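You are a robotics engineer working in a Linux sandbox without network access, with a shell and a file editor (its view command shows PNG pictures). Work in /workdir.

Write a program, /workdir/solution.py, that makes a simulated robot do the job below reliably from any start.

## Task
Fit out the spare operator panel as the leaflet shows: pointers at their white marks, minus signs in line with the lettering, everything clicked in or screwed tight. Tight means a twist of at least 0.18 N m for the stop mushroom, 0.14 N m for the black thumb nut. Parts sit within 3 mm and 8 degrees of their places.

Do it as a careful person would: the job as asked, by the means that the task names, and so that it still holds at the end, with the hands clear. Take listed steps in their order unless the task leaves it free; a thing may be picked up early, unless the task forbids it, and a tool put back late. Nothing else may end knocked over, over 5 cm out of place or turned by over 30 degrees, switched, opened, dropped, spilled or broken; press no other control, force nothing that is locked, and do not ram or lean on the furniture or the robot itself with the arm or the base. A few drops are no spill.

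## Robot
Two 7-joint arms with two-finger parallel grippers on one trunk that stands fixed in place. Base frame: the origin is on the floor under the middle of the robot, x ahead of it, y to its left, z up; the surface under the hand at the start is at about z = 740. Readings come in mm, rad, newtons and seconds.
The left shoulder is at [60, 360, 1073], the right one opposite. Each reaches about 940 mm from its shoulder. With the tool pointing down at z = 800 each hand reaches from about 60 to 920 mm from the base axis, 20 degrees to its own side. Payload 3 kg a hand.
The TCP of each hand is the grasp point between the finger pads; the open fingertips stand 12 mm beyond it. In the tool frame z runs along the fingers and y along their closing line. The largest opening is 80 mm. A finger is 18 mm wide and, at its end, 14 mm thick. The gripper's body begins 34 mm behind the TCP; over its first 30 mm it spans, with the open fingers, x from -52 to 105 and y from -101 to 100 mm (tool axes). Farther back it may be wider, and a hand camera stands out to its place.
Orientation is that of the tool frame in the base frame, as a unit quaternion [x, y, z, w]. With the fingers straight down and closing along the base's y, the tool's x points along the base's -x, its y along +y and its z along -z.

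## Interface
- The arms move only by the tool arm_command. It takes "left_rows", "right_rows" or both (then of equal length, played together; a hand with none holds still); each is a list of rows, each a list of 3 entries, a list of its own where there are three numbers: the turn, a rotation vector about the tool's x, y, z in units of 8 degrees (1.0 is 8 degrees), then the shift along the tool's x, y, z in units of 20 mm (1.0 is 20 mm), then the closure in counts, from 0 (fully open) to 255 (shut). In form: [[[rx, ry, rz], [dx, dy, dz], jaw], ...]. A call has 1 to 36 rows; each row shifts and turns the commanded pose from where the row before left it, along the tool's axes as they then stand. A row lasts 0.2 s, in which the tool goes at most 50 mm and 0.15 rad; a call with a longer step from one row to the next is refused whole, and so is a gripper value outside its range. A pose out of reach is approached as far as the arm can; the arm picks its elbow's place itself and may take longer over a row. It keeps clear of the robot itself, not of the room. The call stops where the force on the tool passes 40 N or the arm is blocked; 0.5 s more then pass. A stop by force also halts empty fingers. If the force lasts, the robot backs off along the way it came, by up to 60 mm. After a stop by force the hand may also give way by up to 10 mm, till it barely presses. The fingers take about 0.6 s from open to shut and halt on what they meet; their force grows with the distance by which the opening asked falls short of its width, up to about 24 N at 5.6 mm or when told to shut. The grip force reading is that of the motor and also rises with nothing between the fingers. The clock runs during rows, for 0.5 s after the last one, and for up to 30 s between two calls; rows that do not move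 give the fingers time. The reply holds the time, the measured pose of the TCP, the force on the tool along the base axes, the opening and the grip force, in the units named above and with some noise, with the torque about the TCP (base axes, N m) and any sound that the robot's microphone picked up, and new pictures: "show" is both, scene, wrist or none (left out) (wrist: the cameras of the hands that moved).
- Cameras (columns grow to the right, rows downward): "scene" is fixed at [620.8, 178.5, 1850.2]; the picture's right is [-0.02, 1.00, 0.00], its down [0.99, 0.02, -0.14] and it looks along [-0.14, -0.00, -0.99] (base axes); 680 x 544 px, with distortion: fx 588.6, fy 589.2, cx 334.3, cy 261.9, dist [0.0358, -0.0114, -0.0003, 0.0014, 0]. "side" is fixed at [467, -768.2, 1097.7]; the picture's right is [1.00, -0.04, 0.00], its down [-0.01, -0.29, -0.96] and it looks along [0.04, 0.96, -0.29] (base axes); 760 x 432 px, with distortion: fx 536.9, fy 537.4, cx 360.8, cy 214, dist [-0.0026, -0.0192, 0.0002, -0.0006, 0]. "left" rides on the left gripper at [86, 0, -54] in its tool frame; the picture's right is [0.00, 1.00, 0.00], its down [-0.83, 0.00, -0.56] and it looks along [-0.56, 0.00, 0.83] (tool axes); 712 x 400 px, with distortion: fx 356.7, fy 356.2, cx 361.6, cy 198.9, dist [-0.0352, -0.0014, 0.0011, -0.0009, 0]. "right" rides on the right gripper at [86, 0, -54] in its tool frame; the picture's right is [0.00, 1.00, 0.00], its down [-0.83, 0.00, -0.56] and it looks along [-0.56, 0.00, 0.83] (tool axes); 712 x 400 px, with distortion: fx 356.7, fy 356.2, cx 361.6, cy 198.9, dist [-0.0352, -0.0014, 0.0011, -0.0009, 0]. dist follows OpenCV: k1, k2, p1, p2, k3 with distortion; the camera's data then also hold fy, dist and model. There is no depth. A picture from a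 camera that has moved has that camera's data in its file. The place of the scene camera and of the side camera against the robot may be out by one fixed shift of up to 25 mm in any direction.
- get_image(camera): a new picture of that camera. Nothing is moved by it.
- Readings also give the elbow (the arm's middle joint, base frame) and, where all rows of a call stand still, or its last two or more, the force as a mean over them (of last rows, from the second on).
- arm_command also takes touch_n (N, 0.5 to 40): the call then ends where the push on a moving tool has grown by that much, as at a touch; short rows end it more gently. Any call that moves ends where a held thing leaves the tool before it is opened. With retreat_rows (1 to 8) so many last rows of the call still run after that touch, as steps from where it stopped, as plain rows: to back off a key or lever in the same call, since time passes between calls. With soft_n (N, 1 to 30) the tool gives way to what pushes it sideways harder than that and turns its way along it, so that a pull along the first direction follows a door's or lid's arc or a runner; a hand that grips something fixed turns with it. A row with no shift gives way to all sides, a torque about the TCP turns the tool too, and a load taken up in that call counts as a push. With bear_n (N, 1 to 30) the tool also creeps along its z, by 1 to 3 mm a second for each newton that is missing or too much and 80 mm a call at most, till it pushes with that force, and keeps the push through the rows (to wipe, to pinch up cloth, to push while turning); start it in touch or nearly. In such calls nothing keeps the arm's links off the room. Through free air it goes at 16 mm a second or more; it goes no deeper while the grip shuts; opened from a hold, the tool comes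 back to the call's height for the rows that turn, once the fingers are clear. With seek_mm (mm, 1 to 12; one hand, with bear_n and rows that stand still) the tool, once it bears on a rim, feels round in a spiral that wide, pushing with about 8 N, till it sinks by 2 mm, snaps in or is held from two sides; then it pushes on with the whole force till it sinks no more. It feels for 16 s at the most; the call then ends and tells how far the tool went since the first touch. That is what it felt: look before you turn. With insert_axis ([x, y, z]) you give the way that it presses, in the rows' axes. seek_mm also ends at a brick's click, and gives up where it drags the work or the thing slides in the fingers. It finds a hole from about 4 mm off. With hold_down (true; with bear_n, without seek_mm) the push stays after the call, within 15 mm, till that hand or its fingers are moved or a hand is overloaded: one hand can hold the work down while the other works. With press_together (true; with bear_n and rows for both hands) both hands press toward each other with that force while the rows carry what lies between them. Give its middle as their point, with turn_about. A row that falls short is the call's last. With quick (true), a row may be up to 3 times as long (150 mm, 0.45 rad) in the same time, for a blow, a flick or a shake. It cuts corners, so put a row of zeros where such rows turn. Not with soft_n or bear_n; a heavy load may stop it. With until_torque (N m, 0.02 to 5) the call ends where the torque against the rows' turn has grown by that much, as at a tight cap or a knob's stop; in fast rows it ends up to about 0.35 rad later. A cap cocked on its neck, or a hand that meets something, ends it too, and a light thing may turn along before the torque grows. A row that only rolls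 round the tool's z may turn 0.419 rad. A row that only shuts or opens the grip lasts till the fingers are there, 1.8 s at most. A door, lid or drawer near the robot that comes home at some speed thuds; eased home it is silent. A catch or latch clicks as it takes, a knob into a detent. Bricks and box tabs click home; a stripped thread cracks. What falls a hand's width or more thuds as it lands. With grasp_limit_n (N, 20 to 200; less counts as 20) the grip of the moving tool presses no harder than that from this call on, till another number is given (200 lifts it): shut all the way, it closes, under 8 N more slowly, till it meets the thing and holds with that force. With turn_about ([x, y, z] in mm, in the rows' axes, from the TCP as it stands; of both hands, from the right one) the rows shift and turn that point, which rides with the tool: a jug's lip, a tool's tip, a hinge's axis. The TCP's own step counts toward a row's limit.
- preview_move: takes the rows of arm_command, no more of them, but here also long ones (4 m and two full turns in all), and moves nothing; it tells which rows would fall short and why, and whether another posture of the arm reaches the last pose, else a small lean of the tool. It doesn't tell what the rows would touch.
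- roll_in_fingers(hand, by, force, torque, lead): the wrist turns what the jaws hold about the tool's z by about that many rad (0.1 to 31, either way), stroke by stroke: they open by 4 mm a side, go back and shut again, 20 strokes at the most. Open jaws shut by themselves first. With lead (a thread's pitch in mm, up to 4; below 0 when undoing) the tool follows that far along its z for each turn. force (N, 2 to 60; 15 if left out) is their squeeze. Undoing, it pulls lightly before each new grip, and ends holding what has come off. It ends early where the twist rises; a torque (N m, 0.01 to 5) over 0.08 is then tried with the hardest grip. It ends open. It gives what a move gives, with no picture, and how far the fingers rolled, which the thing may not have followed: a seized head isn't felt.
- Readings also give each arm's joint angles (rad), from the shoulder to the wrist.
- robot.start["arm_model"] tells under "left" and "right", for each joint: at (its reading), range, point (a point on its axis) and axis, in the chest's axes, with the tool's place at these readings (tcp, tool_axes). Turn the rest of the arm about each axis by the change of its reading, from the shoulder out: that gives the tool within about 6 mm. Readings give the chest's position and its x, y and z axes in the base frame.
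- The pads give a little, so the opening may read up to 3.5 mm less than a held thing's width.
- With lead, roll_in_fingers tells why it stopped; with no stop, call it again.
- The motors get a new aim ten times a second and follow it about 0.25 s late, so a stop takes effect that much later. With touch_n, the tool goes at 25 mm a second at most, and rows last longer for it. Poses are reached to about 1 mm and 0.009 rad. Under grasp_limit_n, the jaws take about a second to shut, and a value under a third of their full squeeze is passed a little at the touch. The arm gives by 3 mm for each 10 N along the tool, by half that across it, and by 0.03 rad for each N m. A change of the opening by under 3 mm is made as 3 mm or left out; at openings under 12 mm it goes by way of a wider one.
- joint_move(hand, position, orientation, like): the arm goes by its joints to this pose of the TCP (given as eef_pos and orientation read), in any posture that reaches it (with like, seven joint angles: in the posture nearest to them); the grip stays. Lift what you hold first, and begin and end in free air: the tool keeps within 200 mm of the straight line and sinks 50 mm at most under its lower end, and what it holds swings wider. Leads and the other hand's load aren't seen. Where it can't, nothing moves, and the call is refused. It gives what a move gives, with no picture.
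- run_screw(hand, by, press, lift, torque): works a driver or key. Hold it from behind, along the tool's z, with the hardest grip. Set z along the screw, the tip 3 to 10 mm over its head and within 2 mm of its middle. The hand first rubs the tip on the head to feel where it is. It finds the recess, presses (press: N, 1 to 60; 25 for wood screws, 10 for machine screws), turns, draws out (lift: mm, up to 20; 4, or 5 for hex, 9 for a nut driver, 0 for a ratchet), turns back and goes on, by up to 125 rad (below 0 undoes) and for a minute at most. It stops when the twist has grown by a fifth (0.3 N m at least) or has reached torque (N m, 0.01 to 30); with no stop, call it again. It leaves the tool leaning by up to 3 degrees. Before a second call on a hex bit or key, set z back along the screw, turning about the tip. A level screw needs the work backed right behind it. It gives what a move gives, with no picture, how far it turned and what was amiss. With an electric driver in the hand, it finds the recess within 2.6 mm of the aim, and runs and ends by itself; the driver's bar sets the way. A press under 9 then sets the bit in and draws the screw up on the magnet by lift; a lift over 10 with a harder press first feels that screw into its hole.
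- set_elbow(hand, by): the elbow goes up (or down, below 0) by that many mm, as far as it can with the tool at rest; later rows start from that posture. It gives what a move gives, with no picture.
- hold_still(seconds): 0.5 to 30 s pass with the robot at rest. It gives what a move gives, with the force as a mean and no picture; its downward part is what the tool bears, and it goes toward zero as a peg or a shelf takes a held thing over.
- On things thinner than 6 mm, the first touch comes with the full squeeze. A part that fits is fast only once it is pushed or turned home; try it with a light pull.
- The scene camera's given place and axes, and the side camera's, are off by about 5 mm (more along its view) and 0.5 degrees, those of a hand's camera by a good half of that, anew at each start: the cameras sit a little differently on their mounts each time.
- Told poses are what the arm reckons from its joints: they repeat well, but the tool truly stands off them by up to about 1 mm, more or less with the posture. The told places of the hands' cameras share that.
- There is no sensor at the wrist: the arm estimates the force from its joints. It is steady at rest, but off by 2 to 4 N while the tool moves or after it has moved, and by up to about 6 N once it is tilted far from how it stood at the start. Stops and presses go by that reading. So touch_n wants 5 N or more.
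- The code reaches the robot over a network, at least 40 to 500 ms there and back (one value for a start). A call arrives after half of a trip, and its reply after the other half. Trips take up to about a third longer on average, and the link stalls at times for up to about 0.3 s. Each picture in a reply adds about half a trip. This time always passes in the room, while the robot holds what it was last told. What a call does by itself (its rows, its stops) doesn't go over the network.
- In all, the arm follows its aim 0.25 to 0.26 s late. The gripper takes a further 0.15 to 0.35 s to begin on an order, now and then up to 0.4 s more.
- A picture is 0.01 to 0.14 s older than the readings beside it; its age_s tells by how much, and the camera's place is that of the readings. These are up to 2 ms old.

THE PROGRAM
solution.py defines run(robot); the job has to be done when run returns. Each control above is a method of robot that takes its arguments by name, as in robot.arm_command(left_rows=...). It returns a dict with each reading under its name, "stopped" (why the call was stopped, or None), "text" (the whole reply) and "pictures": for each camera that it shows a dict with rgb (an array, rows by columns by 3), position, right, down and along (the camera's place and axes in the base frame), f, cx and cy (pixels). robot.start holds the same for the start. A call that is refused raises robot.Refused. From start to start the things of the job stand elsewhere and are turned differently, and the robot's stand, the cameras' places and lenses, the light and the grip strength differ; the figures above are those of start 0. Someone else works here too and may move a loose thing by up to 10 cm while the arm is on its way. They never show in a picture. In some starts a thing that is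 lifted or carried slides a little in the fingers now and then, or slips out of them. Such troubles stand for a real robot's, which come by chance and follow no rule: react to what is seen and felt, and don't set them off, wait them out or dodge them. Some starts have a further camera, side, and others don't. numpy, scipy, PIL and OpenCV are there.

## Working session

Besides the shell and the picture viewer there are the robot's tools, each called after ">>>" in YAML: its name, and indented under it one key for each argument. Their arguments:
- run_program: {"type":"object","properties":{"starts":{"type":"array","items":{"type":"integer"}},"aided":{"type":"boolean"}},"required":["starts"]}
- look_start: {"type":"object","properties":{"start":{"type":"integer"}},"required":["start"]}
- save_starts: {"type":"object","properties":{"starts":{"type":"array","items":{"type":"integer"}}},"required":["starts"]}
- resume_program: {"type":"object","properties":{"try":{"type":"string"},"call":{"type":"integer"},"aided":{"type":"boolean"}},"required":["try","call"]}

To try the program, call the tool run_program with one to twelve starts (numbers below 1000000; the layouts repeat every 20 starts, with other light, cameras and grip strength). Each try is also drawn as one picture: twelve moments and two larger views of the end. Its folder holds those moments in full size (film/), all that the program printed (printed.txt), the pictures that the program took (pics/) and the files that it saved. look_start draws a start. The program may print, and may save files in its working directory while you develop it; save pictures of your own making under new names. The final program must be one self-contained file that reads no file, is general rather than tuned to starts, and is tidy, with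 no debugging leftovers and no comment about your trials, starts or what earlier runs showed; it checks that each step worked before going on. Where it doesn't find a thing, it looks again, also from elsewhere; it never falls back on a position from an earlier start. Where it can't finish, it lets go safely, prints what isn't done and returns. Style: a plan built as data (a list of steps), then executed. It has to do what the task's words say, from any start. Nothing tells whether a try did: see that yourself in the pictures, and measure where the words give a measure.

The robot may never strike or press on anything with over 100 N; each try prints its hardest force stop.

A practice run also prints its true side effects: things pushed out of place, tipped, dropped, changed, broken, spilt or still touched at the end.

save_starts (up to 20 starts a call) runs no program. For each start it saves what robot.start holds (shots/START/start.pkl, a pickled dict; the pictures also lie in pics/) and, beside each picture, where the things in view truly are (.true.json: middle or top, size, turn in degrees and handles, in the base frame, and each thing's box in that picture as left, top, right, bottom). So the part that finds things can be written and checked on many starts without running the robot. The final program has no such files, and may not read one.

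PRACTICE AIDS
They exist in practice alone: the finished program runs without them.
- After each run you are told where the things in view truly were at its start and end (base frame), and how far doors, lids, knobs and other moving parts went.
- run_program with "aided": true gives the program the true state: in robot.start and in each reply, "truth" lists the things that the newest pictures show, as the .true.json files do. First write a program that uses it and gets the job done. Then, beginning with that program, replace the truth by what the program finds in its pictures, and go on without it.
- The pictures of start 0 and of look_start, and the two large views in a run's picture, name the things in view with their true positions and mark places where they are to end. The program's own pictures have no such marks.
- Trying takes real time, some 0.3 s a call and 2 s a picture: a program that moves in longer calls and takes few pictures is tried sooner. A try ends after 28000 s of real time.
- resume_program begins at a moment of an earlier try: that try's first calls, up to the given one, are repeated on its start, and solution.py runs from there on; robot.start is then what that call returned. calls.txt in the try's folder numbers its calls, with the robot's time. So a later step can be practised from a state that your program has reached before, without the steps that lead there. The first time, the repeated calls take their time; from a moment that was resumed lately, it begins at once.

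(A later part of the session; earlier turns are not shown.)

>>> run_program:
  starts: [1,2,4,5,6,7,9,14]
  aided: true

```text
start 1: the program ran to its end; ended at 1765 s after 826 calls; force stops 0; side effects: none; picture: runs/018_start1/film.png
truly, at the start (base frame, mm): stop collar middle [677.0, 309.0, 745.0], turned -150.0 degrees; scale ring middle [779.0, -223.0, 744.0], turned 7.0 degrees; hand feed wheel middle [793.0, 4.0, 748.0], turned -61.0 degrees; green lamp lens middle [792.0, 271.0, 751.0], turned -115.0 degrees; orange lamp lens middle [462.0, 397.0, 751.0], turned 118.0 degrees; red lamp lens middle [477.0, 6.0, 751.0], turned 156.0 degrees; green push button middle [441.0, 278.0, 753.0], turned 97.0 degrees; red push button middle [785.0, 341.0, 753.0], turned 108.0 degrees; white push button middle [780.0, 160.0, 753.0], turned 164.0 degrees; blue push button middle [615.0, 231.0, 753.0], turned -61.0 degrees; pointer knob middle [609.0, 432.0, 749.0], turned -123.0 degrees; pointer knob middle [499.0, 128.0, 749.0], turned 144.0 degrees; pointer knob middle [593.0, -209.0, 749.0], turned 151.0 degrees; white plus keycap middle [650.0, -343.0, 750.0], turned -20.0 degrees; yellow minus keycap middle [682.0, -431.0, 750.0], turned -161.0 degrees; yellow minus keycap middle [765.0, -302.0, 750.0], turned -62.0 degrees
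truly, at the end (base frame, mm): stop collar middle [674.0, 126.0, 791.0], turned -133.0 degrees; scale ring middle [575.0, -112.0, 790.0], turned -27.0 degrees; hand feed wheel middle [575.0, -112.0, 804.0], turned -54.0 degrees; green lamp lens middle [683.0, 62.0, 790.0], turned 155.0 degrees; orange lamp lens middle [683.0, 22.0, 790.0], turned -48.0 degrees; red lamp lens middle [683.0, -18.0, 790.0], turned 128.0 degrees; green push button middle [570.0, 135.0, 788.0], turned 98.0 degrees; red push button middle [570.0, 87.0, 788.0], turned 107.0 degrees; white push button middle [570.0, 39.0, 788.0], turned 150.0 degrees; blue push button middle [570.0, -9.0, 788.0], turned -76.0 degrees; pointer knob middle [629.0, -38.0, 799.0], turned -78.0 degrees; pointer knob middle [629.0, 66.0, 798.0], turned -86.0 degrees; pointer knob middle [629.0, 14.0, 798.0], turned -86.0 degrees; white plus keycap middle [697.0, -112.0, 788.0], turned 0.0 degrees; yellow minus keycap middle [637.0, -112.0, 788.0], turned -89.0 degrees; yellow minus keycap middle [667.0, -82.0, 788.0], turned -90.0 degrees
8 short 0.0
   home [-0.5 -0.4 -1.1] turn -2.9 share 0.69 match -0.43 | true-est [0.  0.  0.4] dyaw -54.0 tilt 0
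STEP stop mushroom (43, 126) attempt 0 t 1355.9
  move left [-84.5 305.  -31.5] cost 1.0 yaw -180 pitch -0 w 40 doubt 0.0 -> [ 43. 126.  10.] pitch 0
   sight [-85.8 303.2 -31.5] tilt 0 match 0.99 share 1.00 
  move left [-85.8 303.2 -31.5] cost 0.7 yaw -177 pitch -0 w 40 doubt 0.0 -> [ 43. 126.  10.] pitch 0
   near [-0.5 -0.1  0. ] turn -0.3 share 0.95 match 0.99 [-0.  0.  0.] 
   grip [ 0.2  0.1 -0.4] w 38.4 of 39.6 [-0.4  2.4  2.5]
   hold [0.1 0.6 0.1] [-0.   0.1 -0. ] share 0.88 w 38.4 
   in [-0.3  0.6  4.7] [-2.7  3.4  5.9] underside 14.7 short 0.0
   roll [ 0.4  0.7 -0.5] ['fingers rolled: 6.301'] [-0.1  0.7  0.5  1.8 -0.5  0.8 -2.2]
   roll [ 0.8  0.5 -2. ] ['fingers rolled: 6.301'] [-0.1  0.8  0.5  1.8 -0.5  0.8 -2.2]
   roll [ 0.6  0.9 -1. ] ['fingers rolled: 6.301'] [-0.1  0.8  0.6  1.8 -0.5  0.8 -2.2]
   roll [0.1 0.7 0.3] ['fingers rolled: 0.017'] [-0.2  0.8  0.6  1.8 -0.6  0.8 -2.4]
   home [0.1 0.1 0. ] turn -0.3 share 0.93 match 0.96 
STEP thumb nut (-55, -112) attempt 0 t 1510.9
  move left [-135.8 -216.8  -38.4] cost 1.4 yaw -180 pitch -0 w 26 doubt 0.0 -> [ -55.  -112.    25.6] pitch 0
   sight [-133.6 -215.9  -38.4] tilt 0 match 0.91 share 0.51 
  move left [-133.6 -215.9  -38.4] cost 1.1 yaw -181 pitch -0 w 26 doubt 0.0 -> [ -55.  -112.    25.6] pitch 0
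   near [-0.5  0.   0. ] turn -1.2 share 0.41 match 0.96 [ 0.5  0.9 -0. ] 
   grip [-0.5  0.3  0.1] w 25.4 of 26.0 [0.  1.4 3.3]
   hold [-0.1 -0.2 -0.2] [0.  6.7 0. ] share 0.61 w 25.4 
   stopped: stopped in row 6 (left hand): the force on the tool changed by as much as was asked; the c [ -55.1 -111.3   50.6] [-0.9  1.9  2.9]
   in [0.4 0.7 8.4] [-0.9  1.9  2.9] underside 34.0 short 0.0
   roll [-0.   0.8 -0.8] ['fingers rolled: 6.301'] [ 0.3  0.9  0.6  1.6 -0.6  0.9 -2.1]
   roll [-0.6  0.9 -1.4] ['fingers rolled: 6.301'] [ 0.3  0.9  0.6  1.6 -0.6  0.9 -2.1]
   roll [ 0.5  0.8 -1.4] ['fingers rolled: 6.301'] [ 0.3  0.9  0.6  1.6 -0.6  0.9 -2.2]
   roll [-0.3  0.9 -0.7] ['fingers rolled: 6.301'] [ 0.3  0.9  0.6  1.6 -0.6  0.9 -2.2]
   roll [ 0.2  0.9 -1.8] ['fingers rolled: 6.301'] [ 0.3  0.9  0.6  1.6 -0.6  0.9 -2.2]
   roll [ 0.4  0.8 -1.3] ['fingers rolled: 6.301'] [ 0.3  0.9  0.6  1.6 -0.6  0.9 -2.2]
   roll [-0.   0.8  0.3] ['fingers rolled: 0.035'] [ 0.3  0.9  0.6  1.6 -0.6  0.9 -2.3]
   home [-0.4  0.2 -0.8] turn 1.5 share 0.49 match 0.85 
The panel is fitted out.

start 2: the program ran to its end; ended at 1485 s after 821 calls; force stops 0; side effects: none; picture: runs/018_start2/film.png
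truly, at the start (base frame, mm): stop collar middle [566.0, 413.0, 745.0], turned 174.0 degrees; scale ring middle [623.0, -178.0, 744.0], turned -178.0 degrees; hand feed wheel middle [585.0, -291.0, 748.0], turned 43.0 degrees; green lamp lens middle [494.0, 205.0, 751.0], turned -97.0 degrees; orange lamp lens middle [782.0, -14.0, 751.0], turned 4.0 degrees; red lamp lens middle [740.0, 280.0, 751.0], turned 127.0 degrees; green push button middle [546.0, 498.0, 753.0], turned -111.0 degrees; red push button middle [461.0, 7.0, 753.0], turned 70.0 degrees; white push button middle [665.0, 359.0, 753.0], turned -104.0 degrees; blue push button middle [773.0, 162.0, 753.0], turned -36.0 degrees; pointer knob middle [853.0, 380.0, 749.0], turned 92.0 degrees; pointer knob middle [501.0, 422.0, 749.0], turned -37.0 degrees; pointer knob middle [488.0, -106.0, 749.0], turned -173.0 degrees; white plus keycap middle [650.0, -432.0, 750.0], turned -50.0 degrees; yellow minus keycap middle [763.0, -163.0, 750.0], turned 116.0 degrees; yellow minus keycap middle [696.0, -337.0, 750.0], turned -156.0 degrees
truly, at the end (base frame, mm): stop collar middle [672.0, 175.0, 791.0], turned -168.0 degrees; scale ring middle [575.0, -62.0, 790.0], turned -147.0 degrees; hand feed wheel middle [576.0, -62.0, 804.0], turned 42.0 degrees; green lamp lens middle [683.0, 112.0, 790.0], turned 150.0 degrees; orange lamp lens middle [683.0, 72.0, 790.0], turned -94.0 degrees; red lamp lens middle [683.0, 32.0, 790.0], turned 106.0 degrees; green push button middle [570.0, 185.0, 788.0], turned -115.0 degrees; red push button middle [570.0, 137.0, 788.0], turned 72.0 degrees; white push button middle [570.0, 89.0, 788.0], turned -102.0 degrees; blue push button middle [570.0, 41.0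, 788.0], turned -18.0 degrees; pointer knob middle [629.0, 12.0, 798.0], turned -86.0 degrees; pointer knob middle [629.0, 64.0, 798.0], turned -85.0 degrees; pointer knob middle [629.0, 116.0, 798.0], turned -92.0 degrees; white plus keycap middle [667.0, -92.0, 788.0], turned -90.0 degrees; yellow minus keycap middle [667.0, -32.0, 788.0], turned 89.0 degrees; yellow minus keycap middle [637.0, -62.0, 788.0], turned -91.0 degrees
ch 0
   sight [-208.2  265.6  -31.5] tilt 0 match 0.99 share 0.86 
  move left [-208.2  265.6  -31.5] cost 1.0 yaw 34 pitch -0 w 40 doubt 0.0 -> [ 43. 126.  10.] pitch 0
   near [-0.1  0.4  0. ] turn 2.3 share 0.90 match 0.99 [-0.2  0.3  0. ] 
   grip [-0.4 -0.9  0.6] w 38.7 of 39.6 [-1.5  1.4  1.8]
   hold [-0.3 -0.7 -0.5] [-0.  -1.3  0. ] share 0.70 w 38.7 
   in [0.6 0.6 7.6] [-0.9  3.5  7.5] underside 17.6 short 0.0
   stopped: stopped in row 3 (left hand): it sank and bears again, or is held from two sides; the comm [ 42.5 127.4  41.9] [0.8 0.7 0.8]
   seek [0.1 2.  4.3] [0.8 0.7 0.8] 4.538, -1.571]
the left tool went since the first touch: [-0.4, 1.2, -3.0]
chest position: [-0.1, -0.0, 1073.0]
chest axes: [[1.0, 0.0, 0.0], [0.0, 1.0, 0.0], [0.0, 0.0, 1.0]]
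stopped in row 3 (left hand): it sank and bears again, or is held from two sides; the commanded pose is now the measured one
   roll [-0.1  1.2 -1.4] ['fingers rolled: 6.301'] [-2.2 -0.8  2.4  1.8  0.7  0.8 -2.5]
   roll [-0.5  0.9 -1.8] ['fingers rolled: 6.301'] [-2.1 -0.9  2.3  1.8  0.9  0.9 -2.6]
   roll [-0.5  1.1 -1. ] ['fingers rolled: 6.301'] [-2.  -0.9  2.2  1.8  0.9  0.9 -2.7]
   roll [-1.   0.9 -0.2] ['fingers rolled: 0.035'] [-2.  -0.9  2.2  1.8  0.9  0.9 -2.8]
   home [-0.2 -0.   1.9] turn 2.6 share 0.99 match 0.95 
STEP thumb nut (-55, -112) attempt 0 t 1240.7
  move left [-163.4 -267.2  -38.4] cost 1.5 yaw -150 pitch -0 w 26 doubt 0.0 -> [ -55.  -112.    25.6] pitch 0
   sight [-164.9 -266.9  -38.5] tilt 0 match 0.76 share 0.49 
  move left [-164.9 -266.9  -38.5] cost 1.1 yaw -153 pitch -0 w 26 doubt 0.0 -> [ -55.  -112.    25.6] pitch 0
   near [-1.  -0.3  0. ] turn -3.8 share 0.67 match 0.95 [-0.7  0.4 -0. ] 
   grip [ 0.5  0.1 -0.9] w 25.0 of 26.0 [0.5 1.4 2.4]
   hold [0.1 1.  0.1] [-0.   0.7 -0. ] share 0.61 w 25.0 
   in [-1.1  0.7  8.3] [-3.8  2.9  5.4] underside 33.9 short 0.0
   roll [-0.2  0.9 -0.2] ['fingers rolled: 6.301'] [-1.7 -1.   2.2  1.7  0.9  1.  -2.4]
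   roll [-0.5  1.  -1.6] ['fingers rolled: 6.301'] [-1.7 -1.   2.2  1.7  0.9  1.  -2.5]
   roll [-0.4  1.2  0.6] ['fingers rolled: 6.301'] [-1.7 -1.   2.2  1.7  0.9  1.  -2.5]
   roll [ 0.   1.2 -1.4] ['fingers rolled: 6.301'] [-1.7 -1.   2.2  1.7  0.9  1.  -2.5]
   roll [-0.2  1.2 -0.8] ['fingers rolled: 6.301'] [-1.7 -1.   2.2  1.7  0.9  1.  -2.6]
   roll [ 0.2  1.  -0.9] ['fingers rolled: 5.515'] [-1.6 -1.1  2.   1.7  1.1  1.1 -0.6]
   home [ 1.1 -0.1  0.1] turn -6.8 share 0.63 match 0.73 
The panel is fitted out.

start 4: the program ran to its end; ended at 1517 s after 778 calls; force stops 1, the hardest at 40 N; side effects: none; picture: runs/018_start4/film.png
truly, at the start (base frame, mm): stop collar middle [717.0, -85.0, 745.0], turned 12.0 degrees; scale ring middle [707.0, -229.0, 744.0], turned 163.0 degrees; hand feed wheel middle [573.0, -390.0, 748.0], turned 166.0 degrees; green lamp lens middle [705.0, 377.0, 751.0], turned 73.0 degrees; orange lamp lens middle [489.0, 212.0, 751.0], turned 2.0 degrees; red lamp lens middle [538.0, 216.0, 751.0], turned 1.0 degrees; green push button middle [431.0, -24.0, 753.0], turned 45.0 degrees; red push button middle [446.0, 56.0, 753.0], turned 171.0 degrees; white push button middle [622.0, 182.0, 753.0], turned 9.0 degrees; blue push button middle [373.0, 307.0, 753.0], turned -57.0 degrees; pointer knob middle [552.0, 432.0, 749.0], turned -59.0 degrees; pointer knob middle [396.0, 233.0, 749.0], turned 145.0 degrees; pointer knob middle [541.0, -317.0, 749.0], turned -10.0 degrees; white plus keycap middle [310.0, -246.0, 750.0], turned 9.0 degrees; yellow minus keycap middle [637.0, -285.0, 750.0], turned 169.0 degrees; yellow minus keycap middle [438.0, -80.0, 750.0], turned 179.0 degrees
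truly, at the end (base frame, mm): stop collar middle [622.0, 75.0, 791.0], turned -47.0 degrees; scale ring middle [525.0, -162.0, 790.0], turned 179.0 degrees; hand feed wheel middle [524.0, -162.0, 804.0], turned -160.0 degrees; green lamp lens middle [633.0, 12.0, 790.0], turned 90.0 degrees; orange lamp lens middle [633.0, -28.0, 790.0], turned -175.0 degrees; red lamp lens middle [633.0, -68.0, 790.0], turned -165.0 degrees; green push button middle [520.0, 85.0, 788.0], turned 46.0 degrees; red push button middle [520.0, 37.0, 788.0], turned 126.0 degrees; white push button middle [520.0, -11.0, 788.0], turned 10.0 degrees; blue push button middle [520.0, -59.0, 788.0], turned 3.0 degrees; pointer knob middle [579.0, -88.0, 798.0], turned -87.0 degrees; pointer knob middle [579.0, 16.0, 798.0], turned -86.0 degrees; pointer knob middle [579.0, -36.0, 798.0], turned -86.0 degrees; white plus keycap middle [617.0, -192.0, 788.0], turned 0.0 degrees; yellow minus keycap middle [617.0, -132.0, 788.0], turned 90.0 degrees; yellow minus keycap middle [587.0, -162.0, 788.0], turned -89.0 degrees
-1.4  0.2 -0. ] dyaw 169.9 tilt 0
   in [ 1.  -0.9  0.1] [2.1 0.  1.8] underside 9.7 short 0.0
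   home [-1.4  0.9 -1.9] turn 1.9 share 0.56 match 0.87 | true-est [-1.   0.   0.4] dyaw -160.0 tilt 0
STEP stop mushroom (43, 126) attempt 0 t 1124.6
  move left [ 36.9 322.5 -31.5] cost 1.0 yaw 30 pitch -0 w 40 doubt 0.0 -> [ 43. 126.  10.] pitch 0
   sight [ 36.7 322.4 -31.5] tilt 0 match 1.00 share 0.96 
  move left [ 36.7 322.4 -31.5] cost 0.6 yaw 30 pitch -0 w 40 doubt 0.0 -> [ 43. 126.  10.] pitch 0
   near [ 0. -0.  0.] turn -0.1 share 0.90 match 1.00 [-0.  0.  0.] 
   grip [-0.3  0.8 -0.3] w 38.6 of 39.6 [-1.6 -0.1  0.9]
   hold [-0.   0.3 -0. ] [ 0.  -0.6  0. ] share 0.88 w 38.6 
   stopped: stopped in row 7 (left hand): the force on the tool changed by as much as was asked; the c [ 43.5 126.1  41.5] [-0.7 -0.6  0.9]
   in [0.4 0.  4.8] [-0.7 -0.6  0.9] underside 14.8 short 0.0
   roll [-0.9 -1.  -0.6] ['fingers rolled: 6.301'] [-0.1  0.7  0.6  1.9 -0.6  0.7 -1.8]
   roll [-0.7 -0.8 -1.8] ['fingers rolled: 6.301'] [-0.1  0.7  0.6  1.9 -0.5  0.7 -1.8]
   roll [-0.9 -1.  -2.2] ['fingers rolled: 6.301'] [-0.   0.7  0.5  1.9 -0.5  0.7 -1.9]
   roll [ 0.1 -0.4  0.3] ['fingers rolled: 0.035'] [-0.1  0.7  0.6  1.9 -0.5  0.7 -2. ]
   home [ 0.3 -0.4  0.1] turn 0.3 share 0.96 match 0.97 
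STEP thumb nut (-55, -112) attempt 0 t 1274.2
  move left [-223.3  -63.5  -38.4] cost 1.4 yaw -165 pitch -0 w 26 doubt 0.0 -> [ -55.  -112.    25.6] pitch 0
   sight [-221.2  -61.6  -38.5] tilt 0 match 0.83 share 0.71 
  move left [-221.2  -61.6  -38.5] cost 1.1 yaw -164 pitch -0 w 26 doubt 0.0 -> [ -55.  -112.    25.6] pitch 0
   near [-0.2 -0.2  0. ] turn 1.5 share 0.52 match 0.95 [ 0.6 -0.5  0. ] 
   grip [ 0.   0.1 -0.6] w 25.0 of 26.0 [-0.6 -1.2  1.3]
   hold [-0.2 -0.  -0.2] [-0.   1.4  0. ] share 0.57 w 25.0 
   in [ 0.7 -0.   8.4] [-2.3  0.1  3.3] underside 34.0 short 0.0
   roll [-1.1 -0.7 -1.4] ['fingers rolled: 6.301'] [ 0.4  0.9  0.6  1.5 -0.5  0.9 -1.8]
   roll [-1.3 -0.4 -0.5] ['fingers rolled: 6.301'] [ 0.4  0.8  0.5  1.6 -0.5  0.9 -1.8]
   roll [-1.  -0.5 -2. ] ['fingers rolled: 6.301'] [ 0.4  0.8  0.5  1.6 -0.5  0.9 -1.8]
   roll [-1.5 -0.7 -1. ] ['fingers rolled: 6.301'] [ 0.4  0.9  0.5  1.6 -0.5  0.9 -1.8]
   roll [-1.6 -0.3 -1. ] ['fingers rolled: 6.301'] [ 0.4  0.9  0.5  1.6 -0.5  0.9 -1.8]
   roll [-1.1 -0.6 -1.6] ['fingers rolled: 5.725'] [ 0.5  0.8  0.4  1.6 -0.4  0.8 -1. ]
   home [-0.7 -0.9 -1.2] turn 1.5 share 0.62 match 0.83 
The panel is fitted out.

start 5: the program ran to its end; ended at 899 s after 554 calls; force stops 0; side effects: none; picture: runs/018_start5/film.png
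truly, at the start (base frame, mm): stop collar middle [751.0, 47.0, 745.0], turned 21.0 degrees; scale ring middle [740.0, -330.0, 744.0], turned -163.0 degrees; hand feed wheel middle [493.0, -337.0, 748.0], turned 17.0 degrees; green lamp lens middle [374.0, 115.0, 751.0], turned -99.0 degrees; orange lamp lens middle [651.0, 122.0, 751.0], turned 35.0 degrees; red lamp lens middle [592.0, 269.0, 751.0], turned -97.0 degrees; green push button middle [480.0, 207.0, 753.0], turned 123.0 degrees; red push button middle [403.0, -69.0, 753.0], turned -152.0 degrees; white push button middle [756.0, 235.0, 753.0], turned 107.0 degrees; blue push button middle [588.0, 134.0, 753.0], turned 171.0 degrees; pointer knob middle [691.0, 326.0, 749.0], turned -136.0 degrees; pointer knob middle [438.0, 89.0, 749.0], turned 134.0 degrees; pointer knob middle [565.0, -413.0, 749.0], turned -70.0 degrees; white plus keycap middle [655.0, -325.0, 750.0], turned -110.0 degrees; yellow minus keycap middle [751.0, -110.0, 750.0], turned 25.0 degrees; yellow minus keycap middle [631.0, -399.0, 750.0], turned 114.0 degrees
truly, at the end (base frame, mm): stop collar middle [751.0, 47.0, 745.0], turned 21.0 degrees; scale ring middle [740.0, -330.0, 744.0], turned -163.0 degrees; hand feed wheel middle [493.0, -337.0, 748.0], turned 17.0 degrees; green lamp lens middle [633.0, -38.0, 790.0], turned 159.0 degrees; orange lamp lens middle [633.0, -78.0, 790.0], turned -161.0 degrees; red lamp lens middle [633.0, -118.0, 790.0], turned -138.0 degrees; green push button middle [520.0, 35.0, 788.0], turned 124.0 degrees; red push button middle [520.0, -13.0, 788.0], turned -140.0 degrees; white push button middle [520.0, -61.0, 788.0], turned 77.0 degrees; blue push button middle [520.0,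 -109.0, 788.0], turned 157.0 degrees; pointer knob middle [622.0, 175.0, 749.0], turned -72.0 degrees; pointer knob middle [579.0, -34.0, 798.0], turned -86.0 degrees; pointer knob middle [579.0, -86.0, 798.0], turned -92.0 degrees; white plus keycap middle [655.0, -325.0, 750.0], turned -110.0 degrees; yellow minus keycap middle [751.0, -110.0, 750.0], turned 25.0 degrees; yellow minus keycap middle [631.0, -399.0, 750.0], turned 114.0 degrees
 1.6 -1.5  1.5  2.1]
    left hand out of reach, approached as far as the arm can: row 3 (row 3: joint 1, 7 at its end (1 is at the shoulder); short by 40.0 mm and 0.0 rad) [ 2.9 -1.3 -1.6  1.6 -1.3  1.5  2. ]
Trying again: the left arm can't get there (it found no way there; nothing moved).
   hold [-0.1  0.6 -0.2] [ 0.   3.5 -0. ] share 0.69 w 19.2 | true-est [ 0.7  0.9 -0.6] dyaw 6.3 tilt 1
   down [ 0.5 -0.4 -0.3] [-1.7  1.2  1.5] short 0.0
STEP knob (-1, -38) attempt 2 t 820.7
  move left [ 50.  325.  -36.4] cost 1.5 yaw 44 pitch -0 w 20 doubt 0.0 -> [ -1. -38.   2.] pitch 0
   sight [ 49.9 324.3 -36.5] tilt 0 match 0.86 share 0.78 | true-est [-0.9 -0.3 -0.5] dyaw 5.1 tilt 0
  move left [ 49.9 324.3 -36.5] cost 1.6 yaw 45 pitch -0 w 20 doubt 0.0 -> [ -1. -38.   2.] pitch 0
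   near [-0.1  0.7  0. ] turn -0.9 share 0.67 match 0.88 [-0.3  1.   0. ] | true-est [-0.9 -1.  -0.5] dyaw 6.0 tilt 0
   grip [-0.6 -0.7  0.2] w 19.2 of 20.0 [1.1 0.4 0.4]
    left hand out of reach, approached as far as the arm can: row 8 (row 8: joint 1, 7 at its end (1 is at the shoulder); short by 40.0 mm and 0.0 rad) [ 2.9 -1.4 -1.7  1.6 -1.4  1.4  2.1]
Trying again: the left arm can't get there (it found no way there; nothing moved).
   hold [-0.1  0.6 -0.2] [-0.   3.9  0. ] share 0.68 w 19.2 | true-est [0.6 0.6 0.3] dyaw 6.7 tilt 1
   down [ 0.5 -0.2 -0.2] [ 0.  -1.8  2.3] short 0.0
STEP knob (-1, -38) attempt 3 t 870.0
  move left [ 50.  325.  -36.4] cost 1.5 yaw 44 pitch -0 w 20 doubt 0.0 -> [ -1. -38.   2.] pitch 0
   sight [ 49.8 324.5 -36.5] tilt 0 match 0.86 share 0.79 | true-est [-0.8  0.5 -0.5] dyaw 4.9 tilt 0
  move left [ 49.8 324.5 -36.5] cost 1.6 yaw 46 pitch -0 w 20 doubt 0.0 -> [ -1. -38.   2.] pitch 0
   near [0.3 0.8 0. ] turn -2.0 share 0.68 match 0.89 [0.2 1.  0. ] | true-est [-1.1 -0.3 -0.5] dyaw 7.0 tilt 0
   grip [0.1 0.7 0.7] w 19.2 of 20.0 [ 1.6 -0.4 -0.1]
    left hand out of reach, approached as far as the arm can: row 8 (row 8: joint 1, 7 at its end (1 is at the shoulder); short by 37.0 mm and 0.0 rad) [ 2.9 -1.4 -1.7  1.6 -1.4  1.4  2.1]
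Trying again: the left arm can't get there (it found no way there; nothing moved).
    ['heard: thud']
   stopped: stopped in row 7 (left hand): the held thing left the tool; the commanded pose is now the  [ 50.8 325.3  81.8] [ 0.1  0.7 -2.5]
Stopped: the hand met something on its way.
Not done: knob, plus keycap, plus keycap, minus keycap, minus keycap, scale ring, stop collar, hand wheel, stop mushroom, thumb nut

start 6: the program ran to its end; ended at 1781 s after 834 calls; force stops 1, the hardest at 40 N; side effects: none; picture: runs/018_start6/film.png
truly, at the start (base frame, mm): stop collar middle [804.0, 263.0, 745.0], turned 170.0 degrees; scale ring middle [816.0, -425.0, 744.0], turned 29.0 degrees; hand feed wheel middle [495.0, -322.0, 748.0], turned 65.0 degrees; green lamp lens middle [770.0, -12.0, 751.0], turned 45.0 degrees; orange lamp lens middle [757.0, 146.0, 751.0], turned 165.0 degrees; red lamp lens middle [772.0, 83.0, 751.0], turned 14.0 degrees; green push button middle [396.0, 39.0, 753.0], turned 118.0 degrees; red push button middle [750.0, 327.0, 753.0], turned 6.0 degrees; white push button middle [548.0, 384.0, 753.0], turned -117.0 degrees; blue push button middle [721.0, 246.0, 753.0], turned 30.0 degrees; pointer knob middle [533.0, 214.0, 749.0], turned -102.0 degrees; pointer knob middle [689.0, 313.0, 749.0], turned 27.0 degrees; pointer knob middle [464.0, -207.0, 749.0], turned -118.0 degrees; white plus keycap middle [569.0, -329.0, 750.0], turned 46.0 degrees; yellow minus keycap middle [712.0, -320.0, 750.0], turned 63.0 degrees; yellow minus keycap middle [516.0, -494.0, 750.0], turned 66.0 degrees
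truly, at the end (base frame, mm): stop collar middle [673.0, 75.0, 791.0], turned -173.0 degrees; scale ring middle [575.0, -162.0, 790.0], turned 29.0 degrees; hand feed wheel middle [575.0, -162.0, 804.0], turned 66.0 degrees; green lamp lens middle [683.0, 12.0, 790.0], turned 108.0 degrees; orange lamp lens middle [683.0, -28.0, 790.0], turned 103.0 degrees; red lamp lens middle [683.0, -68.0, 790.0], turned 120.0 degrees; green push button middle [570.0, 85.0, 788.0], turned 107.0 degrees; red push button middle [570.0, 37.0, 788.0], turned -60.0 degrees; white push button middle [570.0, -11.0, 788.0], turned -177.0 degrees; blue push button middle [570.0, -59.0, 788.0], turned 26.0 degrees; pointer knob middle [629.0, 16.0, 798.0], turned -97.0 degrees; pointer knob middle [629.0, -88.0, 798.0], turned -95.0 degrees; pointer knob middle [629.0, -36.0, 798.0], turned -86.0 degrees; white plus keycap middle [667.0, -192.0, 788.0], turned 90.0 degrees; yellow minus keycap middle [667.0, -132.0, 788.0], turned 89.0 degrees; yellow minus keycap middle [637.0, -162.0, 788.0], turned 90.0 degrees
1]
chest position: [0.1, 0.1, 1073.0]
chest axes: [[1.0, 0.0, 0.0], [0.0, 1.0, 0.0], [0.0, 0.0, 1.0]]
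stops so far: 1, the hardest at 40 N
stopped in row 3 (right hand): it sank and bears again, or is held from two sides; the commanded pose is now the measured one
   roll [-0.2 -1.9 -1.6] ['fingers rolled: 6.301'] [ 0.6  0.9  0.   1.3 -0.   0.9  1.2]
   roll [-0.5 -1.3 -1.1] ['fingers rolled: 6.301'] [ 0.6  1.  -0.   1.2  0.   1.   1.2]
   roll [-0.5 -1.8 -1.7] ['fingers rolled: 6.301'] [ 0.6  1.  -0.   1.3  0.   0.9  1.2]
   roll [-0.6 -1.3  0.4] ['fingers rolled: 0.192'] [ 0.7  1.  -0.1  1.2  0.1  0.9  1.4]
   home [-0.2 -0.   0.6] turn -0.7 share 0.92 match 0.94 
STEP thumb nut (-55, -112) attempt 0 t 1509.5
  move right [ 131.8 -142.4  -38.4] cost 2.2 yaw -30 pitch -10 w 26 doubt 0.0 -> [ -55.  -112.    25.6] pitch 10
   sight [ 131.8 -141.5  -38.5] tilt 0 match 0.73 share 0.47 
  move right [ 131.8 -141.5  -38.5] cost 2.0 yaw -14 pitch -10 w 26 doubt 0.0 -> [ -55.  -112.    25.6] pitch 10
   near [-0.4 -0.2  0. ] turn -3.9 share 0.61 match 0.90 [0. 0. 0.] 
   grip [-0.6 -0.2  0.7] w 25.0 of 26.0 [ 1.1 -1.3  3.3]
   hold [-0.5  0.8 -0.7] [-0.   7.2 -0. ] share 0.51 w 25.0 
   stopped: stopped in row 7 (right hand): the force on the tool changed by as much as was asked; the  [ -55.7 -111.8   54. ] [ 0.9 -1.7  2.4]
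   in [-0.2  0.1 11.2] [ 0.9 -1.7  2.4] underside 36.8 short 0.0
   stopped: stopped in row 3 (right hand): it sank and bears again, or is held from two sides; the com [ -56.9 -113.4   51.1] [-1.2 -2.1  2.5]
   seek [-1.4 -1.5  8.3] [-1.2 -2.1  2.5] ce the first touch: [-1.1, -1.5, -2.5]
chest position: [0.1, 0.1, 1073.0]
chest axes: [[1.0, 0.0, 0.0], [0.0, 1.0, 0.0], [0.0, 0.0, 1.0]]
stops so far: 1, the hardest at 40 N
stopped in row 3 (right hand): it sank and bears again, or is held from two sides; the commanded pose is now the measured one
   roll [-0.4 -1.7 -1.1] ['fingers rolled: 6.301'] [ 0.5  0.4 -0.1  2.2  0.1  0.5  0.6]
   roll [-0.1 -1.9 -1.9] ['fingers rolled: 6.301'] [ 0.6  0.4 -0.2  2.2  0.1  0.5  0.6]
   roll [-0.3 -1.5 -0.7] ['fingers rolled: 6.301'] [ 0.5  0.4 -0.2  2.2  0.1  0.5  0.6]
   roll [-0.7 -1.6 -0.8] ['fingers rolled: 6.301'] [ 0.6  0.4 -0.2  2.2  0.2  0.5  0.6]
   roll [-0.5 -1.7 -0.2] ['fingers rolled: 6.301'] [ 0.6  0.4 -0.2  2.2  0.2  0.5  0.6]
   roll [-0.2 -2.  -0.5] ['fingers rolled: 5.864'] [ 0.5  0.4 -0.1  2.2  0.1  0.5 -0.2]
   home [ 0.3  0.2 -0.6] turn 3.1 share 0.55 match 0.71 
The panel is fitted out.

start 7: the program ran to its end; ended at 318 s after 168 calls; force stops 0; side effects: none; picture: runs/018_start7/film.png
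truly, at the start (base frame, mm): stop collar middle [728.0, 90.0, 745.0], turned -30.0 degrees; scale ring middle [352.0, -52.0, 744.0], turned 148.0 degrees; hand feed wheel middle [563.0, -206.0, 748.0], turned -139.0 degrees; green lamp lens middle [670.0, 378.0, 751.0], turned 8.0 degrees; orange lamp lens middle [518.0, 378.0, 751.0], turned -65.0 degrees; red lamp lens middle [682.0, 216.0, 751.0], turned 82.0 degrees; green push button middle [395.0, 134.0, 753.0], turned -107.0 degrees; red push button middle [453.0, 50.0, 753.0], turned -117.0 degrees; white push button middle [717.0, 398.0, 753.0], turned 36.0 degrees; blue push button middle [571.0, 430.0, 753.0], turned 159.0 degrees; pointer knob middle [639.0, 278.0, 749.0], turned 62.0 degrees; pointer knob middle [412.0, 372.0, 749.0], turned 107.0 degrees; pointer knob middle [780.0, -232.0, 749.0], turned -122.0 degrees; white plus keycap middle [438.0, -220.0, 750.0], turned 169.0 degrees; yellow minus keycap middle [427.0, -8.0, 750.0], turned 69.0 degrees; yellow minus keycap middle [765.0, -286.0, 750.0], turned 122.0 degrees
truly, at the end (base frame, mm): stop collar middle [728.0, 90.0, 745.0], turned -30.0 degrees; scale ring middle [352.0, -52.0, 744.0], turned 148.0 degrees; hand feed wheel middle [563.0, -206.0, 748.0], turned -139.0 degrees; green lamp lens middle [564.0, -97.0, 800.0], turned -96.0 degrees; orange lamp lens middle [518.0, 378.0, 751.0], turned -65.0 degrees; red lamp lens middle [682.0, 216.0, 751.0], turned 82.0 degrees; green push button middle [395.0, 134.0, 753.0], turned -107.0 degrees; red push button middle [453.0, 50.0, 753.0], turned -117.0 degrees; white push button middle [717.0, 398.0, 753.0], turned 36.0 degrees; blue push button middle [571.0, 430.0,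 753.0], turned 159.0 degrees; pointer knob middle [639.0, 278.0, 749.0], turned 62.0 degrees; pointer knob middle [412.0, 372.0, 749.0], turned 107.0 degrees; pointer knob middle [780.0, -232.0, 749.0], turned -122.0 degrees; white plus keycap middle [438.0, -220.0, 750.0], turned 169.0 degrees; yellow minus keycap middle [427.0, -8.0, 750.0], turned 69.0 degrees; yellow minus keycap middle [765.0, -286.0, 750.0], turned 122.0 degrees
e-est [-0.7  0.1  0. ] dyaw -157.9 tilt 0
Trying again: the green lens isn't where it was.
STEP green lens (53, 62) attempt 4 t 262.7
  move left [ -15.5 -147.3   14. ] cost 0.8 yaw -86 pitch -0 w 22 doubt 0.0 -> [ 53.   62.  -10.3] pitch 0
   sight [ -15.7 -147.5   14. ] tilt 0 match 1.00 share 0.81 | true-est [-0.3  0.5  0. ] dyaw -161.4 tilt 0
  move left [ -15.7 -147.5   14. ] cost 0.8 yaw -85 pitch -0 w 22 doubt 0.0 -> [ 53.   62.  -10.3] pitch 0
   near [0.2 0.  0. ] turn 2.7 share 0.80 match 0.10 [-0.5 10.4  0. ] | true-est [-0.5  0.5  0. ] dyaw -164.1 tilt 0
Trying again: the green lens isn't where it was.
STEP green lens (53, 62) attempt 5 t 275.1
  move left [ -15.7 -147.5   14. ] cost 0.8 yaw -85 pitch -0 w 22 doubt 0.0 -> [ 53.   62.  -10.3] pitch 0
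   sight [ -15.4 -147.2   14. ] tilt 0 match 1.00 share 0.84 | true-est [-0.6  0.2  0. ] dyaw -165.8 tilt 0
  move left [ -15.4 -147.2   14. ] cost 0.8 yaw -80 pitch -0 w 22 doubt 0.0 -> [ 53.   62.  -10.3] pitch 0
   near [-0.2 -0.1  0. ] turn 3.4 share 0.86 match 0.10 [-1.5 10.   0. ] | true-est [-0.4  0.3  0. ] dyaw -169.2 tilt 0
Trying again: the green lens isn't where it was.
STEP green lens (53, 62) attempt 6 t 286.2
  move left [ -15.4 -147.2   14. ] cost 0.8 yaw -80 pitch -0 w 22 doubt 0.0 -> [ 53.   62.  -10.3] pitch 0
   sight [ -15.4 -147.3   14. ] tilt 0 match 1.00 share 0.82 | true-est [-0.6  0.3  0. ] dyaw -168.1 tilt 0
  move left [ -15.4 -147.3   14. ] cost 0.8 yaw -78 pitch -0 w 22 doubt 0.0 -> [ 53.   62.  -10.3] pitch 0
   near [-0.2  0.4  0. ] turn 2.9 share 0.87 match 0.09 [-1.5 10.   0. ] | true-est [-0.4 -0.1  0. ] dyaw -170.9 tilt 0
Trying again: the green lens isn't where it was.
STEP green lens (53, 62) attempt 7 t 298.8
  move left [ -15.4 -147.3   14. ] cost 0.8 yaw -78 pitch -0 w 22 doubt 0.0 -> [ 53.   62.  -10.3] pitch 0
   sight [ -15.6 -147.3   14. ] tilt 0 match 1.00 share 0.85 | true-est [-0.4  0.3  0. ] dyaw -170.3 tilt 0
  move left [ -15.6 -147.3   14. ] cost 0.8 yaw -76 pitch -0 w 22 doubt 0.0 -> [ 53.   62.  -10.3] pitch 0
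   near [ 0.4 -0.   0. ] turn 2.6 share 0.84 match 0.09 [-1.4  9.1  0. ] | true-est [-0.7  0.3  0. ] dyaw -172.9 tilt 0
Trying again: the green lens isn't where it was.
Stopped: the green lens couldn't be fitted.
Not done: green lens, orange lens, red lens, green button, red button, white button, blue button, knob, knob, knob, plus keycap, plus keycap, minus keycap, minus keycap, scale ring, stop collar, hand wheel, stop mushroom, thumb nut

start 9: the program ran to its end; ended at 1649 s after 813 calls; force stops 0; side effects: none; picture: runs/018_start9/film.png
truly, at the start (base frame, mm): stop collar middle [600.0, 226.0, 745.0], turned 30.0 degrees; scale ring middle [543.0, -255.0, 744.0], turned 111.0 degrees; hand feed wheel middle [704.0, -102.0, 748.0], turned -171.0 degrees; green lamp lens middle [707.0, 148.0, 751.0], turned -150.0 degrees; orange lamp lens middle [740.0, 91.0, 751.0], turned -59.0 degrees; red lamp lens middle [413.0, 219.0, 751.0], turned 90.0 degrees; green push button middle [501.0, 221.0, 753.0], turned -135.0 degrees; red push button middle [444.0, 412.0, 753.0], turned 88.0 degrees; white push button middle [683.0, 229.0, 753.0], turned 72.0 degrees; blue push button middle [736.0, 327.0, 753.0], turned 44.0 degrees; pointer knob middle [710.0, 45.0, 749.0], turned 20.0 degrees; pointer knob middle [391.0, 98.0, 749.0], turned 156.0 degrees; pointer knob middle [479.0, -342.0, 749.0], turned 106.0 degrees; white plus keycap middle [751.0, -332.0, 750.0], turned -2.0 degrees; yellow minus keycap middle [624.0, -274.0, 750.0], turned 14.0 degrees; yellow minus keycap middle [443.0, -35.0, 750.0], turned -140.0 degrees
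truly, at the end (base frame, mm): stop collar middle [622.0, 126.0, 791.0], turned 0.0 degrees; scale ring middle [525.0, -112.0, 790.0], turned 124.0 degrees; hand feed wheel middle [526.0, -112.0, 804.0], turned -171.0 degrees; green lamp lens middle [633.0, 62.0, 790.0], turned 150.0 degrees; orange lamp lens middle [633.0, 22.0, 790.0], turned 140.0 degrees; red lamp lens middle [633.0, -18.0, 790.0], turned -27.0 degrees; green push button middle [520.0, 135.0, 788.0], turned -106.0 degrees; red push button middle [520.0, 87.0, 788.0], turned 100.0 degrees; white push button middle [520.0, 39.0, 788.0], turned 82.0 degrees; blue push button middle [520.0, -9.0, 788.0], turned 39.0 degrees; pointer knob middle [579.0, 66.0, 798.0], turned -86.0 degrees; pointer knob middle [579.0, 14.0, 798.0], turned -86.0 degrees; pointer knob middle [579.0, -38.0, 798.0], turned -87.0 degrees; white plus keycap middle [647.0, -112.0, 788.0], turned 0.0 degrees; yellow minus keycap middle [587.0, -112.0, 788.0], turned 90.0 degrees; yellow minus keycap middle [617.0, -82.0, 788.0], turned -91.0 degrees
d; the [ -55.2 -111.1   25.5] [0.5 0.4 0.2]
   in [-0.4  0.9  0.2] [0.5 0.4 0.2] underside 9.8 short 0.0
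   home [ 1.5 -0.3 -1.6] turn -1.0 share 0.76 match 0.78 | true-est [1.  0.  0.4] dyaw -171.0 tilt 0
STEP stop mushroom (43, 126) attempt 0 t 1252.3
  move left [ 31.8 430.4 -31.5] cost 1.0 yaw 30 pitch -0 w 40 doubt 0.0 -> [ 43. 126.  10.] pitch 0
   sight [ 32.1 430.3 -31.5] tilt 0 match 1.00 share 0.98 
  move left [ 32.1 430.3 -31.5] cost 0.7 yaw 33 pitch -0 w 40 doubt 0.0 -> [ 43. 126.  10.] pitch 0
   near [0.2 0.4 0. ] turn 3.7 share 0.71 match 1.00 [0.4 0.3 0. ] 
   grip [ 0.2 -0.   0.3] w 38.7 of 39.6 [ 0.8 -2.   0.4]
   hold [-0.3  0.7 -0.4] [ 0. -2.  0.] share 0.67 w 38.7 
   in [ 0.8 -0.3  5.1] [ 0.2 -0.6  4.4] underside 15.1 short 0.0
   roll [-0.6 -1.  -3.1] ['fingers rolled: 6.301'] [-0.1  0.6  0.5  2.  -0.4  0.7 -2. ]
   roll [ 0.2 -0.4 -2.2] ['fingers rolled: 6.301'] [-0.1  0.6  0.5  2.  -0.5  0.7 -2. ]
   roll [-0.3 -1.1 -2.7] ['fingers rolled: 6.301'] [-0.1  0.6  0.5  2.  -0.5  0.7 -2. ]
   roll [ 0.5 -0.6 -0.3] ['fingers rolled: 0.035'] [-0.1  0.6  0.5  2.  -0.5  0.7 -2.1]
   home [0.3 0.  0.3] turn 0.1 share 0.98 match 0.97 
STEP thumb nut (-55, -112) attempt 0 t 1408.9
  move left [-148.5 -117.7  -38.5] cost 1.7 yaw -15 pitch -0 w 26 doubt 0.0 -> [ -55.  -112.    25.6] pitch 0
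   sight [-150.8 -115.4  -38.4] tilt 0 match 0.76 share 0.59 
  move left [-150.8 -115.4  -38.4] cost 1.1 yaw -13 pitch -0 w 26 doubt 0.0 -> [ -55.  -112.    25.6] pitch 0
   near [ 1.1 -0.1  0. ] turn 7.7 share 0.62 match 0.95 [1.1 0.4 0. ] 
   grip [0.1 0.1 0.4] w 25.0 of 26.0 [-0.2 -0.1  0. ]
   hold [-0.5  1.5 -0.6] [-0.   6.6  0. ] share 0.63 w 25.0 
   stopped: stopped in row 6 (left hand): the force on the tool changed by as much as was asked; the c [ -55.3 -112.7   50.7] [ 0.8 -0.5  1.8]
   in [-0.3 -0.7  8.2] [ 0.8 -0.5  1.8] underside 33.8 short 0.0
   roll [-0.6 -0.8 -1.5] ['fingers rolled: 6.301'] [ 0.2  0.8  0.7  1.7 -0.7  0.9 -2.2]
   roll [-1.3 -0.8 -1.9] ['fingers rolled: 6.301'] [ 0.2  0.8  0.7  1.7 -0.7  0.8 -2.3]
   roll [-1.3 -0.5 -2.2] ['fingers rolled: 6.301'] [ 0.2  0.8  0.7  1.7 -0.6  0.9 -2.3]
   roll [-0.9 -0.8 -2.3] ['fingers rolled: 6.301'] [ 0.2  0.8  0.7  1.7 -0.6  0.9 -2.3]
   roll [-0.5 -0.8 -2.4] ['fingers rolled: 6.301'] [ 0.2  0.8  0.7  1.7 -0.6  0.8 -2.3]
   roll [-0.2 -0.6 -3.3] ['fingers rolled: 5.742'] [ 0.3  0.8  0.5  1.7 -0.5  0.8 -1.6]
   home [-1.  -0.2 -1.1] turn -2.8 share 0.63 match 0.46 
The panel is fitted out.

start 14: the program ran to its end; ended at 321 s after 190 calls; force stops 0; side effects: none; picture: runs/018_start14/film.png
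truly, at the start (base frame, mm): stop collar middle [687.0, 286.0, 745.0], turned -75.0 degrees; scale ring middle [660.0, -245.0, 744.0], turned -8.0 degrees; hand feed wheel middle [505.0, -332.0, 748.0], turned 178.0 degrees; green lamp lens middle [529.0, 490.0, 751.0], turned -139.0 degrees; orange lamp lens middle [804.0, 405.0, 751.0], turned 156.0 degrees; red lamp lens middle [650.0, 358.0, 751.0], turned 49.0 degrees; green push button middle [711.0, 206.0, 753.0], turned -131.0 degrees; red push button middle [439.0, 133.0, 753.0], turned -121.0 degrees; white push button middle [591.0, 313.0, 753.0], turned -167.0 degrees; blue push button middle [733.0, 75.0, 753.0], turned -113.0 degrees; pointer knob middle [562.0, 412.0, 749.0], turned 128.0 degrees; pointer knob middle [486.0, 394.0, 749.0], turned -58.0 degrees; pointer knob middle [404.0, -46.0, 749.0], turned 119.0 degrees; white plus keycap middle [390.0, 2.0, 750.0], turned 153.0 degrees; yellow minus keycap middle [702.0, -128.0, 750.0], turned -122.0 degrees; yellow minus keycap middle [640.0, -159.0, 750.0], turned -25.0 degrees
truly, at the end (base frame, mm): stop collar middle [687.0, 286.0, 745.0], turned -75.0 degrees; scale ring middle [660.0, -245.0, 744.0], turned -8.0 degrees; hand feed wheel middle [505.0, -332.0, 748.0], turned 178.0 degrees; green lamp lens middle [633.0, 112.0, 790.0], turned 142.0 degrees; orange lamp lens middle [331.0, -175.0, 751.0], turned 160.0 degrees; red lamp lens middle [650.0, 358.0, 751.0], turned 49.0 degrees; green push button middle [711.0, 206.0, 753.0], turned -131.0 degrees; red push button middle [439.0, 133.0, 753.0], turned -121.0 degrees; white push button middle [591.0, 313.0, 753.0], turned -167.0 degrees; blue push button middle [733.0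, 75.0, 753.0], turned -113.0 degrees; pointer knob middle [562.0, 412.0, 749.0], turned 128.0 degrees; pointer knob middle [486.0, 394.0, 749.0], turned -58.0 degrees; pointer knob middle [404.0, -46.0, 749.0], turned 119.0 degrees; white plus keycap middle [390.0, 2.0, 750.0], turned 153.0 degrees; yellow minus keycap middle [702.0, -128.0, 750.0], turned -122.0 degrees; yellow minus keycap middle [640.0, -159.0, 750.0], turned -25.0 degrees
eet the other arm; short by 17.0 mm and 0.07 rad) [ 0.6  0.9  1.2  1.5 -1.1  1.8 -0. ]
Trying again: the left arm can't get there (it found no way there; nothing moved).
STEP orange lens (53, 22) attempt 3 t 304.8
  move left [-250.  -225.   -34.8] cost 5.6 yaw -127 pitch -40 w 22 doubt 0.0 -> [ -8. 143.   0.] pitch 54
    left hand out of reach, approached as far as the arm can: row 1 (row 1: the arm would meet the other arm; short by 23.0 mm and 0.087 rad) [ 0.6  0.9  1.1  1.5 -1.1  1.8 -0. ]
Trying again: the left arm can't get there (it found no way there; nothing moved).
STEP orange lens (53, 22) attempt 4 t 307.2
  move left [-250.  -225.   -34.8] cost 5.6 yaw -127 pitch -40 w 22 doubt 0.0 -> [ -8. 143.   0.] pitch 54
    left hand out of reach, approached as far as the arm can: row 1 (row 1: the arm would meet the other arm; short by 34.0 mm and 0.122 rad) [ 0.6  0.9  1.1  1.5 -1.1  1.8 -0.1]
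Trying again: the left arm can't get there (it found no way there; nothing moved).
STEP orange lens (53, 22) attempt 5 t 309.7
  move left [-250.  -225.   -34.8] cost 5.6 yaw -127 pitch -40 w 22 doubt 0.0 -> [ -8. 143.   0.] pitch 54
    left hand out of reach, approached as far as the arm can: row 1 (row 1: the arm would meet the other arm; short by 36.0 mm and 0.122 rad) [ 0.6  0.9  1.1  1.4 -1.1  1.8 -0.1]
Trying again: the left arm can't get there (it found no way there; nothing moved).
STEP orange lens (53, 22) attempt 6 t 312.1
  move left [-250.  -225.   -34.8] cost 5.6 yaw -127 pitch -40 w 22 doubt 0.0 -> [ -8. 143.   0.] pitch 54
    left hand out of reach, approached as far as the arm can: row 1 (row 1: the arm would meet the other arm; short by 38.0 mm and 0.122 rad) [ 0.6  0.9  1.1  1.4 -1.1  1.8 -0.1]
Trying again: the left arm can't get there (it found no way there; nothing moved).
STEP orange lens (53, 22) attempt 7 t 314.5
  move left [-250.  -225.   -34.8] cost 5.6 yaw -127 pitch -40 w 22 doubt 0.0 -> [ -8. 143.   0.] pitch 54
    left hand out of reach, approached as far as the arm can: row 1 (row 1: the arm would meet the other arm; short by 39.0 mm and 0.122 rad) [ 0.6  0.9  1.1  1.4 -1.1  1.8 -0.1]
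Trying again: the left arm can't get there (it found no way there; nothing moved).
Stopped: the orange lens couldn't be fitted.
Not done: orange lens, red lens, green button, red button, white button, blue button, knob, knob, knob, plus keycap, plus keycap, minus keycap, minus keycap, scale ring, stop collar, hand wheel, stop mushroom, thumb nut
```

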